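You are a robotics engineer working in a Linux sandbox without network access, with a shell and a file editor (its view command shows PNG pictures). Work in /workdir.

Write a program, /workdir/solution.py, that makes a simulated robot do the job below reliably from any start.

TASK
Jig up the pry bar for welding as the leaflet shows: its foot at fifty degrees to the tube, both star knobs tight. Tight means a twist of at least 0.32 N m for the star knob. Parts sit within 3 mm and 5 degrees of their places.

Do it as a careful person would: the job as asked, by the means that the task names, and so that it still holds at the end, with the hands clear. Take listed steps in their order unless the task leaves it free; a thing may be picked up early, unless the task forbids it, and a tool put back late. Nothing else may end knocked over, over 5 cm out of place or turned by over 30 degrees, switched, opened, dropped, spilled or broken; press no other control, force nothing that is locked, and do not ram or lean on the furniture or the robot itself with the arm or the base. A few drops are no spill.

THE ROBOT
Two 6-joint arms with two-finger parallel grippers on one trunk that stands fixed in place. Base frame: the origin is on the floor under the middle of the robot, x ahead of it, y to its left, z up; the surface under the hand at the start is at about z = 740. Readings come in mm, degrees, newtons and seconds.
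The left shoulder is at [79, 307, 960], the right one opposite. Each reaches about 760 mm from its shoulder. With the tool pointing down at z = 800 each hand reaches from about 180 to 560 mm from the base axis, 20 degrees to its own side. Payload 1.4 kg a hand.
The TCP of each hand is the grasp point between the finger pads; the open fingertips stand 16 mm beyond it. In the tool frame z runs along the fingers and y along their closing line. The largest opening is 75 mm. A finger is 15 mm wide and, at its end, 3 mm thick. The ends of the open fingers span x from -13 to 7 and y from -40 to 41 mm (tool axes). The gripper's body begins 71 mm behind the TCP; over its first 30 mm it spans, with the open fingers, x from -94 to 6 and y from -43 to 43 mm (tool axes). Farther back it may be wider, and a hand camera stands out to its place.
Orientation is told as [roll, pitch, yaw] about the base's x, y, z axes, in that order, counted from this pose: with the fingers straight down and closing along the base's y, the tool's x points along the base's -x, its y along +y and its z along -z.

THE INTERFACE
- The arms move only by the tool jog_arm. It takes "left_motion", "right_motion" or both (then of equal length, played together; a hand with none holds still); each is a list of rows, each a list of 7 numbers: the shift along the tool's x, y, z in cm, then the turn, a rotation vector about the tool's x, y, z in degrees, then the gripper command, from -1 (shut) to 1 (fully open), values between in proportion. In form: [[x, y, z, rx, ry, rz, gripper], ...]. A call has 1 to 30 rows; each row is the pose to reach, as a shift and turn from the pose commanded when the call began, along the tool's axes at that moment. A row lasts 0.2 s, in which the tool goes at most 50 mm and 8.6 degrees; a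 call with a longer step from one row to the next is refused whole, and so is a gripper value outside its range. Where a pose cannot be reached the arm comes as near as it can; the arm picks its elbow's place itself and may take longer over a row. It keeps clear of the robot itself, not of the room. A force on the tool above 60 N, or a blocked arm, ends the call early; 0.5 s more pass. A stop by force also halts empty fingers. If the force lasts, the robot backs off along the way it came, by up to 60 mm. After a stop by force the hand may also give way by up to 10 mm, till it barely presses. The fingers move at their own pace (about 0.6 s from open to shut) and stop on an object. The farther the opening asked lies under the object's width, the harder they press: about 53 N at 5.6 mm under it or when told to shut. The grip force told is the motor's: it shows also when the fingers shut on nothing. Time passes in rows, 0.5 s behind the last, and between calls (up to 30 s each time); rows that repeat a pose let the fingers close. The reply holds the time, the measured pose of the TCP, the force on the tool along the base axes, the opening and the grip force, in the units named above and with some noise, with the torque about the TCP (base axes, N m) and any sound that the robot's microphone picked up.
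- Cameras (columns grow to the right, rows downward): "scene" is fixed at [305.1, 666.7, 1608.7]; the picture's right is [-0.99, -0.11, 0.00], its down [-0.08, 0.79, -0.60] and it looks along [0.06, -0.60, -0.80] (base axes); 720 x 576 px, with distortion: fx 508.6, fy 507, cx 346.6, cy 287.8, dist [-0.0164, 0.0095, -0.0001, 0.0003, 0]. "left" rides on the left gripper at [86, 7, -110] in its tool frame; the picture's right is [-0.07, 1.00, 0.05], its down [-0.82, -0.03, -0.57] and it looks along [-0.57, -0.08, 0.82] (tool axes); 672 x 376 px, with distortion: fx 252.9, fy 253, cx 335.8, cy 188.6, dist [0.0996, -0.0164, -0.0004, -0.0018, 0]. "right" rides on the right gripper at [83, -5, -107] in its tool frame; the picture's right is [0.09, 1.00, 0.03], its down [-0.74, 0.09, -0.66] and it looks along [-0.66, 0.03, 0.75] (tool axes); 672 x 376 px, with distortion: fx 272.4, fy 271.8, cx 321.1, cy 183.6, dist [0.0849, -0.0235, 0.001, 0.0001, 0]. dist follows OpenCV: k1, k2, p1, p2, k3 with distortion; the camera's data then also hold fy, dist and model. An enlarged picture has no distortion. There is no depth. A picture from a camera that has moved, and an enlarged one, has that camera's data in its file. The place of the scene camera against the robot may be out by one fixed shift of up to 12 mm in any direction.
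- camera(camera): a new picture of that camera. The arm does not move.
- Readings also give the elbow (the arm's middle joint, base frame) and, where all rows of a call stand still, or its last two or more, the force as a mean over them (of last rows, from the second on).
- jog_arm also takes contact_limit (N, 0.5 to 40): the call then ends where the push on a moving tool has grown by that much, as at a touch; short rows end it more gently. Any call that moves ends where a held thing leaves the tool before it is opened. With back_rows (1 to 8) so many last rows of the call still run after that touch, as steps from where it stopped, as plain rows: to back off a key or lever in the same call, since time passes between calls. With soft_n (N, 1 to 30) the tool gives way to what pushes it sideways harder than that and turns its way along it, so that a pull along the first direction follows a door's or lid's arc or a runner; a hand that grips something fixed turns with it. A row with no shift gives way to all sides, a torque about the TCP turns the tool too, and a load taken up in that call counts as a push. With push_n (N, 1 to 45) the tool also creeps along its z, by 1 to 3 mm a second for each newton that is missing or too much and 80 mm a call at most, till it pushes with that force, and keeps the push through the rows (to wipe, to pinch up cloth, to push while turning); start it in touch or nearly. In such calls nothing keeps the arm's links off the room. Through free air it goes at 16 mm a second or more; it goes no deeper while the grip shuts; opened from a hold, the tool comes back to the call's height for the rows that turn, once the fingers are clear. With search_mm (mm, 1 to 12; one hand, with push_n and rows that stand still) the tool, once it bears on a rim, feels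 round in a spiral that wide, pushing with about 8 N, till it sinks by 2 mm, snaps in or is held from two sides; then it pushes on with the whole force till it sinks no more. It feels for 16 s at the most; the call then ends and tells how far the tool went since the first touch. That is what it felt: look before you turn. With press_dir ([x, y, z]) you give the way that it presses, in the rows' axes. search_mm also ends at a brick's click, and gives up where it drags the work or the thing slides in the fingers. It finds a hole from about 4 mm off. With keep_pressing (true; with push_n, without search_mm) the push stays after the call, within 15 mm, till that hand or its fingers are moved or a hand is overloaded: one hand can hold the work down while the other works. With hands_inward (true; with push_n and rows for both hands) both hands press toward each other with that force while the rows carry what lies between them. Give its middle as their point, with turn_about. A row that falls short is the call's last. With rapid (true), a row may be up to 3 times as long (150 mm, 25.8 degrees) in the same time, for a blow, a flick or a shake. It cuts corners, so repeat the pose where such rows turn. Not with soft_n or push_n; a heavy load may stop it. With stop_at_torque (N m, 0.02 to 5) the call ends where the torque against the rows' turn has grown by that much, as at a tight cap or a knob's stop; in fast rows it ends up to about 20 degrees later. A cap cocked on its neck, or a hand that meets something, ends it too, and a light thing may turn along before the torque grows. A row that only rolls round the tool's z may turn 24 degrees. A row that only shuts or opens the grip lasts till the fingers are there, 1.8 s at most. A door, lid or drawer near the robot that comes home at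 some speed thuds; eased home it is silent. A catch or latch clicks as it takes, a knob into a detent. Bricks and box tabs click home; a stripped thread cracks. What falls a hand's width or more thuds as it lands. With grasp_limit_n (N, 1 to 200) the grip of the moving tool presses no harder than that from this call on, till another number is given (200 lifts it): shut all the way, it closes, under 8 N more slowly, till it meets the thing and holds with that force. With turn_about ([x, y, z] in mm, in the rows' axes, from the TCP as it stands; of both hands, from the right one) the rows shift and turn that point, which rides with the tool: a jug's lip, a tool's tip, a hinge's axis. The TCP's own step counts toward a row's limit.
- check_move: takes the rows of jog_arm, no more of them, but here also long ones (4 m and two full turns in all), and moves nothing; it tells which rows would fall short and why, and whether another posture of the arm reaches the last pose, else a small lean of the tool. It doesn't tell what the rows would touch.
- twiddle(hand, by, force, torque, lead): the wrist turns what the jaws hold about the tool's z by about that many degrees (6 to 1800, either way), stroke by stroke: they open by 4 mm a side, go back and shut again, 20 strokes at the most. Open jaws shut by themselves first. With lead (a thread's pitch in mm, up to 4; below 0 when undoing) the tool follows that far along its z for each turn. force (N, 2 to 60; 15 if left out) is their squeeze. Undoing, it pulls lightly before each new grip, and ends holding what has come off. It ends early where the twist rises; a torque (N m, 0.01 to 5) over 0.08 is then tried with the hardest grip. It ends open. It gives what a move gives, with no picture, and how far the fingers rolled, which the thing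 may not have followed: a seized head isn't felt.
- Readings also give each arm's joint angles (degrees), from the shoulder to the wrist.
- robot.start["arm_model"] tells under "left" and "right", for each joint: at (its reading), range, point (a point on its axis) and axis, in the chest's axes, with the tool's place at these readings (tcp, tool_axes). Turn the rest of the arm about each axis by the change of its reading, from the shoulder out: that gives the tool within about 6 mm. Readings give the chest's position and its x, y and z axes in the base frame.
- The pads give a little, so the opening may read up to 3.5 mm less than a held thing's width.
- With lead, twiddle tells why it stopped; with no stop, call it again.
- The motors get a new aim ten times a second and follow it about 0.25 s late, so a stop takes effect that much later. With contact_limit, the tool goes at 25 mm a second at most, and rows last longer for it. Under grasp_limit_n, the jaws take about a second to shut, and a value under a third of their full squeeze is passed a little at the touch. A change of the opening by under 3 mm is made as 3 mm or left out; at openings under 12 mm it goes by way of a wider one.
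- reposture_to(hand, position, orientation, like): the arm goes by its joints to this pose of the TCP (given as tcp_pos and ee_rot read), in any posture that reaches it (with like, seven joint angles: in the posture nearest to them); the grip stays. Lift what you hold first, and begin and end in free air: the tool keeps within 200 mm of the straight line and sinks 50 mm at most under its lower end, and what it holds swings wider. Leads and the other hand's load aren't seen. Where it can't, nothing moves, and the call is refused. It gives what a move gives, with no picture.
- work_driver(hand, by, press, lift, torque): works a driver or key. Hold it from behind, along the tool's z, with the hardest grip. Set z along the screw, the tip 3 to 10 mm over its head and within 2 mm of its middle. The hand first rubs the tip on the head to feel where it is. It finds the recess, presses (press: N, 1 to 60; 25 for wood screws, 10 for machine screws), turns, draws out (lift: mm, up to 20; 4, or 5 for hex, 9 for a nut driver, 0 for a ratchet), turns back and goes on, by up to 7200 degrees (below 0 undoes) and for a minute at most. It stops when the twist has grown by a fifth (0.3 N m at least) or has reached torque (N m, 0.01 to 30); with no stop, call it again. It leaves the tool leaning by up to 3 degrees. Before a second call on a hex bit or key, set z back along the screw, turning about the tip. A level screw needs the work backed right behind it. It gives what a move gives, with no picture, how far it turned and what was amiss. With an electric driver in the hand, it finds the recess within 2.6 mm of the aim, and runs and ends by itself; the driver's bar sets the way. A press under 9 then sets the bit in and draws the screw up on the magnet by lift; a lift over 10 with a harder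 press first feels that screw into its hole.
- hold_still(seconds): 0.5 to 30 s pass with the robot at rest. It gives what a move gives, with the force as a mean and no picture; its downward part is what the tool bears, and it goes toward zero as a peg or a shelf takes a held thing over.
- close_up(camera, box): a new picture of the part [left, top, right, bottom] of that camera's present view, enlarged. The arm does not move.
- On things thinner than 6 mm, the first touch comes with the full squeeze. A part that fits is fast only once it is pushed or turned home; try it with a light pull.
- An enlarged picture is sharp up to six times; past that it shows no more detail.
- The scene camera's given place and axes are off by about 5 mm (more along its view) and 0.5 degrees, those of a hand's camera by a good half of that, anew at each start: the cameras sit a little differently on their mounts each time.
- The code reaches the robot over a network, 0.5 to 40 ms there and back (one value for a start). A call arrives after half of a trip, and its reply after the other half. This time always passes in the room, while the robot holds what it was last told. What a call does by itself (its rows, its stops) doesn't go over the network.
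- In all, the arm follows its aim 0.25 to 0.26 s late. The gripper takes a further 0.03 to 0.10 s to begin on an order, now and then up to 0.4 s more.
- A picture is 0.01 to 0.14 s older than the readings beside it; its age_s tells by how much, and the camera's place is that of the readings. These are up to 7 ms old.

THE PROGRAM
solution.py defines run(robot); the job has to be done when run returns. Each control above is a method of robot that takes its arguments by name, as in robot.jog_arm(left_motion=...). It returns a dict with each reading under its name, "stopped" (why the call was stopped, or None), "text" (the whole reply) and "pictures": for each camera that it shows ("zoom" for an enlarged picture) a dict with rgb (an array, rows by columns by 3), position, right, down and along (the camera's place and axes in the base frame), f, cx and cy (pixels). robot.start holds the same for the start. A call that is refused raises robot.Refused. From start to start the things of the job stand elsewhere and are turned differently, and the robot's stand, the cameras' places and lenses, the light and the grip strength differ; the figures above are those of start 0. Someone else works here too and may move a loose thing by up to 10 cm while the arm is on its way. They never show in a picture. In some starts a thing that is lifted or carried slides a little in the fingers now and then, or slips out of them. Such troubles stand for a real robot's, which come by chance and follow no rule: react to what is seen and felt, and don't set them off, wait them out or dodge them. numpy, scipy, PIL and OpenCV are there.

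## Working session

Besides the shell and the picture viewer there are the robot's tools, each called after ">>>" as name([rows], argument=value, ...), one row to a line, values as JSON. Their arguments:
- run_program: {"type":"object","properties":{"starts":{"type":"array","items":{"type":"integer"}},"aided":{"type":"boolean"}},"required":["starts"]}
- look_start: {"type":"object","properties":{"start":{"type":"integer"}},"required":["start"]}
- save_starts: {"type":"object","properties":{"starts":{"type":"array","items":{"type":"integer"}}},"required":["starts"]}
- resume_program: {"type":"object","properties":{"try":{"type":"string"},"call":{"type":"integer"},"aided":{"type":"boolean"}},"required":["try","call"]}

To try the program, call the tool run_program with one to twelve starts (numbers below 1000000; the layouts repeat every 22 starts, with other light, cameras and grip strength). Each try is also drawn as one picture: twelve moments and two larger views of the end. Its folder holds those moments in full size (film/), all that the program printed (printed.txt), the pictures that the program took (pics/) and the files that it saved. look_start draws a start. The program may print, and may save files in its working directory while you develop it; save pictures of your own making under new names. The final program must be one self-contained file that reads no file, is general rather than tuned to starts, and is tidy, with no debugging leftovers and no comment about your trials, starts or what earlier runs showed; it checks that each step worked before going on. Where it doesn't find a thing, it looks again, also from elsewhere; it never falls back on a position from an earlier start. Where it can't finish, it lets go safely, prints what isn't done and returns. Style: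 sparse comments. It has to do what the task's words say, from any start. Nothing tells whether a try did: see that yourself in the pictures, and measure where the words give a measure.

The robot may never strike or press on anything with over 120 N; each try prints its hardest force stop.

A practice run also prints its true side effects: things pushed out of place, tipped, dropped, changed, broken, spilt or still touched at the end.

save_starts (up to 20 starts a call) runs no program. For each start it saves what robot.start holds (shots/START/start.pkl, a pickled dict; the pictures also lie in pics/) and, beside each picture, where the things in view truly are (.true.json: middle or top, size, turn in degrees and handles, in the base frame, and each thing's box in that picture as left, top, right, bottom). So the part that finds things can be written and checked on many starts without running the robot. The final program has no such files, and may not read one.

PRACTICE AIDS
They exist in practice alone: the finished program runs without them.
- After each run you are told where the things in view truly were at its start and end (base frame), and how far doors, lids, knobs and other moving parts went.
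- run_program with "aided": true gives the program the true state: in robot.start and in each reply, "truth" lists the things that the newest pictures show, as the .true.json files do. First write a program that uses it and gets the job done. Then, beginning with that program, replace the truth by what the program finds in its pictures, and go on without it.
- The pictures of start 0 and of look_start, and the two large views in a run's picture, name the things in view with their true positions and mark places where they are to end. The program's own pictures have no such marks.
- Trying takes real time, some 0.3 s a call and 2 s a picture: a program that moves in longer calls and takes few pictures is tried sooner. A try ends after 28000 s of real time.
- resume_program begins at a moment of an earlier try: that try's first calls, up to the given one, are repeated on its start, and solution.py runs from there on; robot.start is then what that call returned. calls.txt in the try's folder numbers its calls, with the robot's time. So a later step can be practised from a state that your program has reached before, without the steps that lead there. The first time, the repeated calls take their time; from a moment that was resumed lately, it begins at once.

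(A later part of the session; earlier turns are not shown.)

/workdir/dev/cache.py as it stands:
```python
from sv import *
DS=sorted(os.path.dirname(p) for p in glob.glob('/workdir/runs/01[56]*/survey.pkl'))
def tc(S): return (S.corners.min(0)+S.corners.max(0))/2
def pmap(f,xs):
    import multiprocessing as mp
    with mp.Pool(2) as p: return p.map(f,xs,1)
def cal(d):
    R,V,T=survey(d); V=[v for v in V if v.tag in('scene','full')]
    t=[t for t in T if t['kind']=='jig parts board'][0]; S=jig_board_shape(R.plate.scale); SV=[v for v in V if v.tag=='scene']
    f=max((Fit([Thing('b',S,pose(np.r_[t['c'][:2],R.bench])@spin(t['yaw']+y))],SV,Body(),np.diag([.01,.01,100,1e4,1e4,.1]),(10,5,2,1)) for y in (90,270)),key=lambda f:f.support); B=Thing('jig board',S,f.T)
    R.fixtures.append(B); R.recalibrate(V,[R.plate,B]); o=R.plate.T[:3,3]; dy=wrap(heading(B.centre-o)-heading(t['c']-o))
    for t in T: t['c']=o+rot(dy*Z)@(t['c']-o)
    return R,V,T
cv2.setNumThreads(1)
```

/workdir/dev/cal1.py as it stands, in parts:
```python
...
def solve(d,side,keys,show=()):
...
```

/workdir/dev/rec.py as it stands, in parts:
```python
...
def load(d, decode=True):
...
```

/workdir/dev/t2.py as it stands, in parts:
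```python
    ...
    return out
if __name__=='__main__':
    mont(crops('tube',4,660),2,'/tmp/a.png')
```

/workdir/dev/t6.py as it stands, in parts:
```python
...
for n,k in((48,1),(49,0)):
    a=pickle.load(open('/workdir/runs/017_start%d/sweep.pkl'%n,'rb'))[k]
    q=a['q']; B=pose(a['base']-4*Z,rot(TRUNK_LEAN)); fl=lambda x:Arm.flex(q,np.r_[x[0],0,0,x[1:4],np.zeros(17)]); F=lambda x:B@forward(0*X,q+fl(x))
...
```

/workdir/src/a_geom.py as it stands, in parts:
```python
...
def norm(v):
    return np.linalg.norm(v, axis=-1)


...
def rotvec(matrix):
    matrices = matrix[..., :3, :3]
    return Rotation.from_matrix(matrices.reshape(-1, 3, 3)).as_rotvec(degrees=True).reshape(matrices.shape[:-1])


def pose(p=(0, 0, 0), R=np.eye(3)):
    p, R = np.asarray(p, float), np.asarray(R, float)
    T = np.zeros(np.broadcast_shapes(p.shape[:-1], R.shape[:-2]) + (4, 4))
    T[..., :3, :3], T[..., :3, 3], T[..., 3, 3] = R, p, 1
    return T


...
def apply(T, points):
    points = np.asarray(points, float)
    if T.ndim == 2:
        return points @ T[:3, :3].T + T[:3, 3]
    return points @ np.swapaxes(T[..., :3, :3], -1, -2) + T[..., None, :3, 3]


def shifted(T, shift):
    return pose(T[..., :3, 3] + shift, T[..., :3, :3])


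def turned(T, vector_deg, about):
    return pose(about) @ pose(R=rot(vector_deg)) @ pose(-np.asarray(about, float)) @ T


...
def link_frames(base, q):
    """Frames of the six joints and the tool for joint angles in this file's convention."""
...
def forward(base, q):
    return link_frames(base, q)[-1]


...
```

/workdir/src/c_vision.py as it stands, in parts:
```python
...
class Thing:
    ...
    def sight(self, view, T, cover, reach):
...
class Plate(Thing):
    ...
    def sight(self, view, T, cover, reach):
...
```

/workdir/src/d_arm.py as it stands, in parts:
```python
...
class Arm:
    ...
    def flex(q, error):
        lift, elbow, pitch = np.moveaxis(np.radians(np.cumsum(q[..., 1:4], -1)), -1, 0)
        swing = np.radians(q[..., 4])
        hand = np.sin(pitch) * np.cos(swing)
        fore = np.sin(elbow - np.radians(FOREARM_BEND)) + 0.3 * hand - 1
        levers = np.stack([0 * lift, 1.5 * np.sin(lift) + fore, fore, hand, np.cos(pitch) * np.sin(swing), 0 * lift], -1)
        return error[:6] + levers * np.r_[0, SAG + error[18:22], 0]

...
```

```bash
cd /workdir/dev && cat > t7.py <<'E'
from cache import *
from scipy.optimize import least_squares
A=[dict(a,n=str(n)+a['n']) for n in(48,46,49) for a in pickle.load(open('/workdir/runs/017_start%d/sweep.pkl'%n,'rb'))]
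A+=[a for a in pickle.load(open('/tmp/sight.pkl','rb')) if a['n'] in('47r','53r','61r','59r','44r','57r')]
def comp(q,shift,cap,lam,w,mode):
    fr=link_frames(0*X,q); ax=[f[:,:3,:3]@a for f,a in zip(fr,(Z,Y,Y,Y,X,Z))]
    J=np.stack([np.c_[np.cross(a,fr[-1][:,:3,3]-f[:,:3,3]),w*a] for f,a in zip(fr,ax)],-1)
    d=np.degrees(np.linalg.solve(np.swapaxes(J,1,2)@J+lam**2*np.eye(6),(np.r_[shift,0,0,0]@J)[...,None])[...,0])
    n=np.abs(d).max(1) if mode=='max' else norm(d); return d*np.minimum(1,cap/np.maximum(n,1e-9))[:,None]
def fit(a,cap,lam,w,mode,at=0,ss=2):
    q,seen,c,W=(np.array(x) for x in zip(*a['s'])); sp=np.r_[ERROR_SPREAD,ss,ss,ss]; sp[12:15]=.5; sp[6:9]=4; sp[11]=.4
    def res(x):
        e=x*sp; qq=q+Arm.flex(q,e); qq=qq+comp(qq if at else q,e[23:26]+(4.19*e[3],-.77*e[5],-.77*e[3]),cap,lam,w,mode); m=a['fm']
        m=inv(a['M'])@pose(a['base']+e[6:9],rot(TRUNK_LEAN+e[9:12]))@forward(0*X,qq)@shifted(turned(m,e[15:18],m[:3,3]),e[12:15])@seen; return np.c_[apply(m,c[:,None])[:,0]-c,rotvec(m)]
    r=least_squares(lambda x:np.r_[(W@res(x)[...,None]).ravel(),x],np.zeros(len(sp)),xtol=1e-3,ftol=1e-3); return 2*r.cost,np.sqrt((norm(res(r.x)[:,:3])**2).mean()),r.x*sp
def go(v):
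    r=[fit(a,*v) for a in A]; return '%s %d %s %s'%(v,sum(x[0] for x in r),[round(x[0]) for x in r],np.array([x[1] for x in r]).round(1))
if __name__=='__main__':
    print('\n'.join(pmap(go,[(99,0,1000,'max'),(8.6,0,1000,'max'),(8.6,0,1000,'max',1),(7.5,0,1000,'max'),(9.5,0,1000,'max'),(10.5,0,1000,'norm'),(8.6,10,1000,'max'),(8.6,20,1000,'max'),(8.6,30,1000,'max'),(8.6,50,1000,'max'),(8.6,20,200,'max'),(8.6,20,1000,'max',0,6),(8.6,20,1000,'max',0,.5),(7,20,1000,'max')])))
E
time python t7.py
```

```text
(99, 0, 1000, 'max') 8485 [529, 2871, 155, 3519, 779, 149, 64, 96, 89, 63, 69, 101] [2.6 3.7 1.1 4.5 3.  1.4 1.4 2.4 1.5 1.3 1.6 1.9]
(8.6, 0, 1000, 'max') 2092 [345, 314, 155, 579, 174, 147, 58, 84, 55, 49, 73, 62] [1.8 1.8 1.1 2.9 1.8 1.4 1.6 2.2 1.6 1.3 1.6 1.4]
(8.6, 0, 1000, 'max', 1) 2044 [339, 299, 155, 551, 172, 145, 58, 87, 62, 49, 71, 56] [1.8 1.8 1.1 3.  1.8 1.4 1.6 2.3 1.6 1.3 1.6 1.3]
(7.5, 0, 1000, 'max') 2194 [354, 370, 155, 619, 172, 146, 58, 81, 55, 49, 73, 62] [1.9 1.8 1.1 3.  1.8 1.4 1.6 2.2 1.7 1.3 1.6 1.5]
(9.5, 0, 1000, 'max') 2111 [341, 313, 155, 588, 181, 149, 58, 87, 56, 49, 72, 62] [1.8 1.9 1.1 2.9 1.8 1.4 1.6 2.3 1.5 1.2 1.6 1.4]
(10.5, 0, 1000, 'norm') 2148 [347, 317, 155, 631, 173, 147, 58, 84, 55, 49, 73, 61] [1.8 1.8 1.1 2.9 1.9 1.4 1.6 2.2 1.6 1.3 1.6 1.4]
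(8.6, 10, 1000, 'max') 2071 [351, 306, 153, 570, 172, 142, 56, 87, 55, 49, 71, 60] [1.8 1.8 1.1 2.9 1.8 1.4 1.6 2.3 1.5 1.3 1.6 1.4]
(8.6, 20, 1000, 'max') 2082 [378, 300, 152, 549, 172, 147, 55, 95, 57, 53, 65, 60] [2.  1.7 1.1 2.8 1.8 1.4 1.5 2.4 1.4 1.3 1.6 1.4]
(8.6, 30, 1000, 'max') 2274 [475, 354, 153, 550, 186, 151, 58, 93, 69, 63, 60, 64] [2.5 1.7 1.1 2.6 1.8 1.4 1.5 2.3 1.5 1.5 1.6 1.5]
(8.6, 50, 1000, 'max') 3502 [509, 1126, 156, 795, 333, 153, 61, 91, 84, 69, 56, 69] [2.7 2.5 1.1 2.5 2.2 1.4 1.6 2.3 1.7 1.6 1.7 1.7]
(8.6, 20, 200, 'max') 3263 [671, 896, 155, 607, 188, 146, 88, 108, 141, 82, 76, 103] [3.1 2.2 1.1 2.8 1.5 1.4 1.9 2.6 2.4 2.  2.1 2.3]
(8.6, 20, 1000, 'max', 0, 6) 1989 [354, 294, 148, 537, 161, 142, 52, 82, 49, 53, 64, 56] [1.9 1.7 1.1 2.7 1.7 1.4 1.5 2.2 1.3 1.3 1.6 1.4]
(8.6, 20, 1000, 'max', 0, 0.5) 2461 [484, 376, 154, 638, 216, 149, 67, 104, 80, 56, 67, 70] [2.4 1.9 1.1 3.  2.1 1.4 1.5 2.6 1.8 1.2 1.7 1.6]
(7, 20, 1000, 'max') 2275 [382, 420, 152, 622, 175, 147, 54, 95, 54, 51, 67, 57] [2.  1.8 1.1 2.9 1.8 1.4 1.6 2.4 1.5 1.3 1.7 1.4]
real	0m8.419s
user	0m15.788s
sys	0m0.086s
```

```bash
cd /workdir/dev && cat > t8.py <<'E'
from t7 import *
A=A[:6]+pickle.load(open('/tmp/sight.pkl','rb'))
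names=['J%d%s'%(j+1,c) for j in range(7) for c in('x','y','z','rx','ry','rz')]+['%s%d'%(k,j+1) for k in('gain','sin2','cos2','cos') for j in range(6)]+['sag%d'%j for j in(2,3,4,5)]+['scale']+['z%d'%j for j in range(1,7)]+['sx','sy','sz']
def fk(q,e,a,v):
    e0=np.zeros(23); e0[:6]=e[71:77]; e0[18:22]=e[66:70]; r=np.radians(q); qq=q+Arm.flex(q,e0)+e[42:48]*(q-(0,30,80,30,0,0))/100+e[48:54]*np.sin(2*r)+e[54:60]*np.cos(2*r)+e[60:66]*np.cos(r); b=np.radians(FOREARM_BEND); T=inv(a['M'])@pose(a['base'],rot(TRUNK_LEAN))
    qq=qq+comp(qq if v[3] else q,e[77:80]+(4.19*e0[3],-.77*e0[5],-.77*e0[3]),*v[:3],'max')
    for i,(o,ax) in enumerate([(0*X,Z),(20*X,Y),(264*Z,Y),(FOREARM*np.array([-np.sin(b),0,np.cos(b)]),Y),(74*Z,X),(0*Z,Z)]): T=T@pose(o+e[6*i:6*i+3],rot(e[6*i+3:6*i+6]))@pose(R=rot(qq[:,i,None]*ax))
    T=T@pose(TOOL)@a['fm']@pose(e[36:39],rot(e[39:42])); c=a['s'][0][2]; T[:,:3,3]=c+(T[:,:3,3]-c)*(1+e[70]/100); return T
def go(v):
    def res(a,e):
        q,seen,c,w=(np.array(x) for x in zip(*a['s'])); m=fk(q,e,a,v)@seen; r=np.c_[apply(m,c[:,None])[:,0]-c,rotvec(m)]; return (w@r[...,None]).ravel(),r
    sp=np.r_[np.tile([1,1,1,.2,.2,.2],7),np.full(24,.1),[.2]*4,.1,1,1,1,3,2,2,2,2,2]; sp[:3]=4; sp[36:42]=.3; E=np.zeros((len(A),len(sp)))
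    for outer in range(3):
        Js=[];ys=[]
        for a,e in zip(A,E):
            r=res(a,e)[0]; J=np.stack([(res(a,e+d)[0]-r)/1e-3 for d in 1e-3*np.eye(len(e))],1); Js.append(J); ys.append(J@e-r)
        H=np.array([J.T@J for J in Js]); g=np.array([y@J for y,J in zip(ys,Js)])
        for it in range(1 if outer<2 else 200):
            C=np.linalg.inv(H+np.diag(sp**-2.)); E=(C@g[...,None])[...,0]
            if outer>=2: sp=np.sqrt(np.maximum((E**2).sum(0)/np.maximum((1-np.einsum('nii->ni',C)/sp**2).sum(0),1e-9),1e-6))
    ev=sum(y@y for y in ys)-(E*g).sum()-np.linalg.slogdet(C)[1].sum()+2*len(A)*np.log(sp).sum(); L=np.array([a['n'][-1]=='l' for a in A])
    return v,round(ev),' '.join('%s %.2f(%.1f/%.1f)'%(n,s,l,r) for n,s,l,r in zip(names,sp,E[L].mean(0),E[~L].mean(0)) if s>.04),np.array([np.sqrt((norm(res(a,e)[1][:,:3])**2).mean()) for a,e in zip(A,E)]).round(1)
r=pmap(go,[(8.6,10,1000,0),(8.6,10,1000,1),(8.6,20,1000,1),(8.6,30,1000,1),(8.,20,1000,1),(8.6,20,300,1)]); print([x[:2] for x in r]); print(*min(r,key=lambda x:x[1]),sep='\n')
E
time python t8.py
```

```text
[((8.6, 10, 1000, 0), 7322), ((8.6, 10, 1000, 1), 7364), ((8.6, 20, 1000, 1), 7362), ((8.6, 30, 1000, 1), 7634), ((8.0, 20, 1000, 1), 7355), ((8.6, 20, 300, 1), 8323)]
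(8.6, 10, 1000, 0)
7322
J1x 1.44(0.9/-0.1) J1y 2.05(0.2/1.1) J1z 2.62(-1.0/-1.3) J1rx 0.19(-0.0/-0.1) J1ry 0.34(0.0/0.0) J1rz 0.08(0.0/-0.0) J2z 0.64(-0.1/-0.1) J2rx 0.07(0.0/-0.0) J2ry 0.10(0.0/0.0) J2rz 0.25(0.0/-0.0) J3ry 0.34(0.1/0.2) J3rz 0.21(0.0/0.0) J4x 1.29(0.6/0.7) J4rx 0.04(-0.0/0.0) J4ry 0.18(-0.1/-0.0) J4rz 0.08(-0.0/-0.0) J5x 0.39(-0.1/0.1) J5z 0.62(-0.1/-0.1) J5rx 0.15(0.0/0.0) J5rz 0.06(-0.0/0.0) J6x 0.43(-0.1/0.1) J6y 0.95(-0.0/-0.8) J6rx 0.07(0.0/0.0) J6ry 0.08(0.0/-0.0) J7x 0.13(-0.0/0.0) J7y 0.17(0.0/0.0) J7z 0.60(0.1/0.3) J7rx 0.13(0.1/0.1) J7rz 0.10(-0.0/-0.1) gain6 0.07(-0.1/-0.0) sin21 0.05(-0.0/-0.0) cos23 0.06(-0.0/0.0) cos1 0.20(-0.1/0.0) cos2 0.23(0.0/-0.1) cos4 0.07(0.0/-0.0) sag4 0.27(0.1/-0.2) scale 0.11(0.0/-0.0) z1 0.39(0.0/-0.1) z2 0.49(0.4/0.1) z3 0.36(0.1/0.3) z4 2.90(0.1/2.0) z5 1.35(0.2/0.1) z6 1.79(0.2/-0.1) sx 0.45(0.1/0.0) sy 2.17(0.6/0.7) sz 2.54(0.2/0.1)
[2.  1.4 1.  2.  1.6 1.3 0.7 1.1 1.  1.7 1.  2.3 1.  1.3 1.  1.  1.  1.5 0.8 0.9 1.1 0.9 1.  1.2 1.  1.1 1.  1.1 1.  1.3 1.  1.2 0.8 1.1 1.  1.6 0.9 1.  1.1 1.3 1.4 1.  0.7 1.2 1.1 1.  0.7 0.9]
real	0m26.562s
user	0m51.453s
sys	0m0.077s
```

```bash
cd /workdir && ls -la . src dev && wc -l src/*.py
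```

```text
.:
total 44
drwxr-xr-x  8 agent agent 4096 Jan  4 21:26 .
drwxr-xr-x 22 root  root  4096 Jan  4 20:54 ..
drwxr-xr-x  3 agent agent 4096 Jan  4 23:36 dev
drwxr-xr-x  2 agent agent 4096 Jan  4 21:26 pics
drwxr-xr-x 47 agent agent 4096 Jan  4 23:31 runs
drwxr-xr-x 33 agent agent 4096 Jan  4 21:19 shots
-rw-r--r--  1 agent agent 1423 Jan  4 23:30 solution.py
drwxr-xr-x  2 agent agent 4096 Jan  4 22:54 src
drwxr-xr-x  3 agent agent 4096 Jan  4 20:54 start0

dev:
total 124
drwxr-xr-x 3 agent agent 4096 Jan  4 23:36 .
drwxr-xr-x 8 agent agent 4096 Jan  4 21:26 ..
drwxr-xr-x 2 agent agent 4096 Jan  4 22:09 __pycache__
-rw-r--r-- 1 agent agent 1329 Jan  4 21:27 basic.py
-rw-r--r-- 1 agent agent  871 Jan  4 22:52 cache.py
-rw-r--r-- 1 agent agent 3341 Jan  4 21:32 cal0.py
-rw-r--r-- 1 agent agent 3344 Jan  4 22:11 cal1.py
-rw-r--r-- 1 agent agent 2856 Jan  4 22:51 cal2.py
-rw-r--r-- 1 agent agent 2810 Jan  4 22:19 dims.py
-rw-r--r-- 1 agent agent  517 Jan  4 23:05 feat.py
-rw-r--r-- 1 agent agent 1099 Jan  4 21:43 grip0.py
-rw-r--r-- 1 agent agent  397 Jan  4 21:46 lib.py
-rw-r--r-- 1 agent agent 1484 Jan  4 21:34 marks0.py
-rw-r--r-- 1 agent agent 3324 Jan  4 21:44 meas0.py
-rw-r--r-- 1 agent agent 1261 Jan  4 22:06 mock.py
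-rw-r--r-- 1 agent agent  764 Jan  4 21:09 mont.py
-rw-r--r-- 1 agent agent  219 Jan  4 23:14 prof.py
-rw-r--r-- 1 agent agent 2403 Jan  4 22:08 rec.py
-rw-r--r-- 1 agent agent 1381 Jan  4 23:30 survey_solution.py
-rw-r--r-- 1 agent agent 3126 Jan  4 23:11 sv.py
-rw-r--r-- 1 agent agent 1537 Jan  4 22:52 t1.py
-rw-r--r-- 1 agent agent  801 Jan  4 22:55 t2.py
-rw-r--r-- 1 agent agent 2762 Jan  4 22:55 t3.py
-rw-r--r-- 1 agent agent  463 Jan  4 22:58 t4.py
-rw-r--r-- 1 agent agent 1076 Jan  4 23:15 t5.py
-rw-r--r-- 1 agent agent  658 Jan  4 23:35 t6.py
-rw-r--r-- 1 agent agent 1862 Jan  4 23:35 t7.py
-rw-r--r-- 1 agent agent 2383 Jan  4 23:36 t8.py
-rw-r--r-- 1 agent agent 1122 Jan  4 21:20 truth.py
-rw-r--r-- 1 agent agent 5352 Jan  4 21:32 v0.py

src:
total 104
drwxr-xr-x 2 agent agent  4096 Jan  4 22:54 .
drwxr-xr-x 8 agent agent  4096 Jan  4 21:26 ..
-rw-r--r-- 1 agent agent  4798 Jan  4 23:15 a_geom.py
-rw-r--r-- 1 agent agent 16369 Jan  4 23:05 b_shapes.py
-rw-r--r-- 1 agent agent 28441 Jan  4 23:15 c_vision.py
-rw-r--r-- 1 agent agent  8280 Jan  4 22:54 d_arm.py
-rw-r--r-- 1 agent agent 16539 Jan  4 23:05 e_room.py
-rw-r--r-- 1 agent agent  8559 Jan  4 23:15 f_search.py
  149 src/a_geom.py
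  322 src/b_shapes.py
  529 src/c_vision.py
  155 src/d_arm.py
  318 src/e_room.py
  164 src/f_search.py
 1637 total
```

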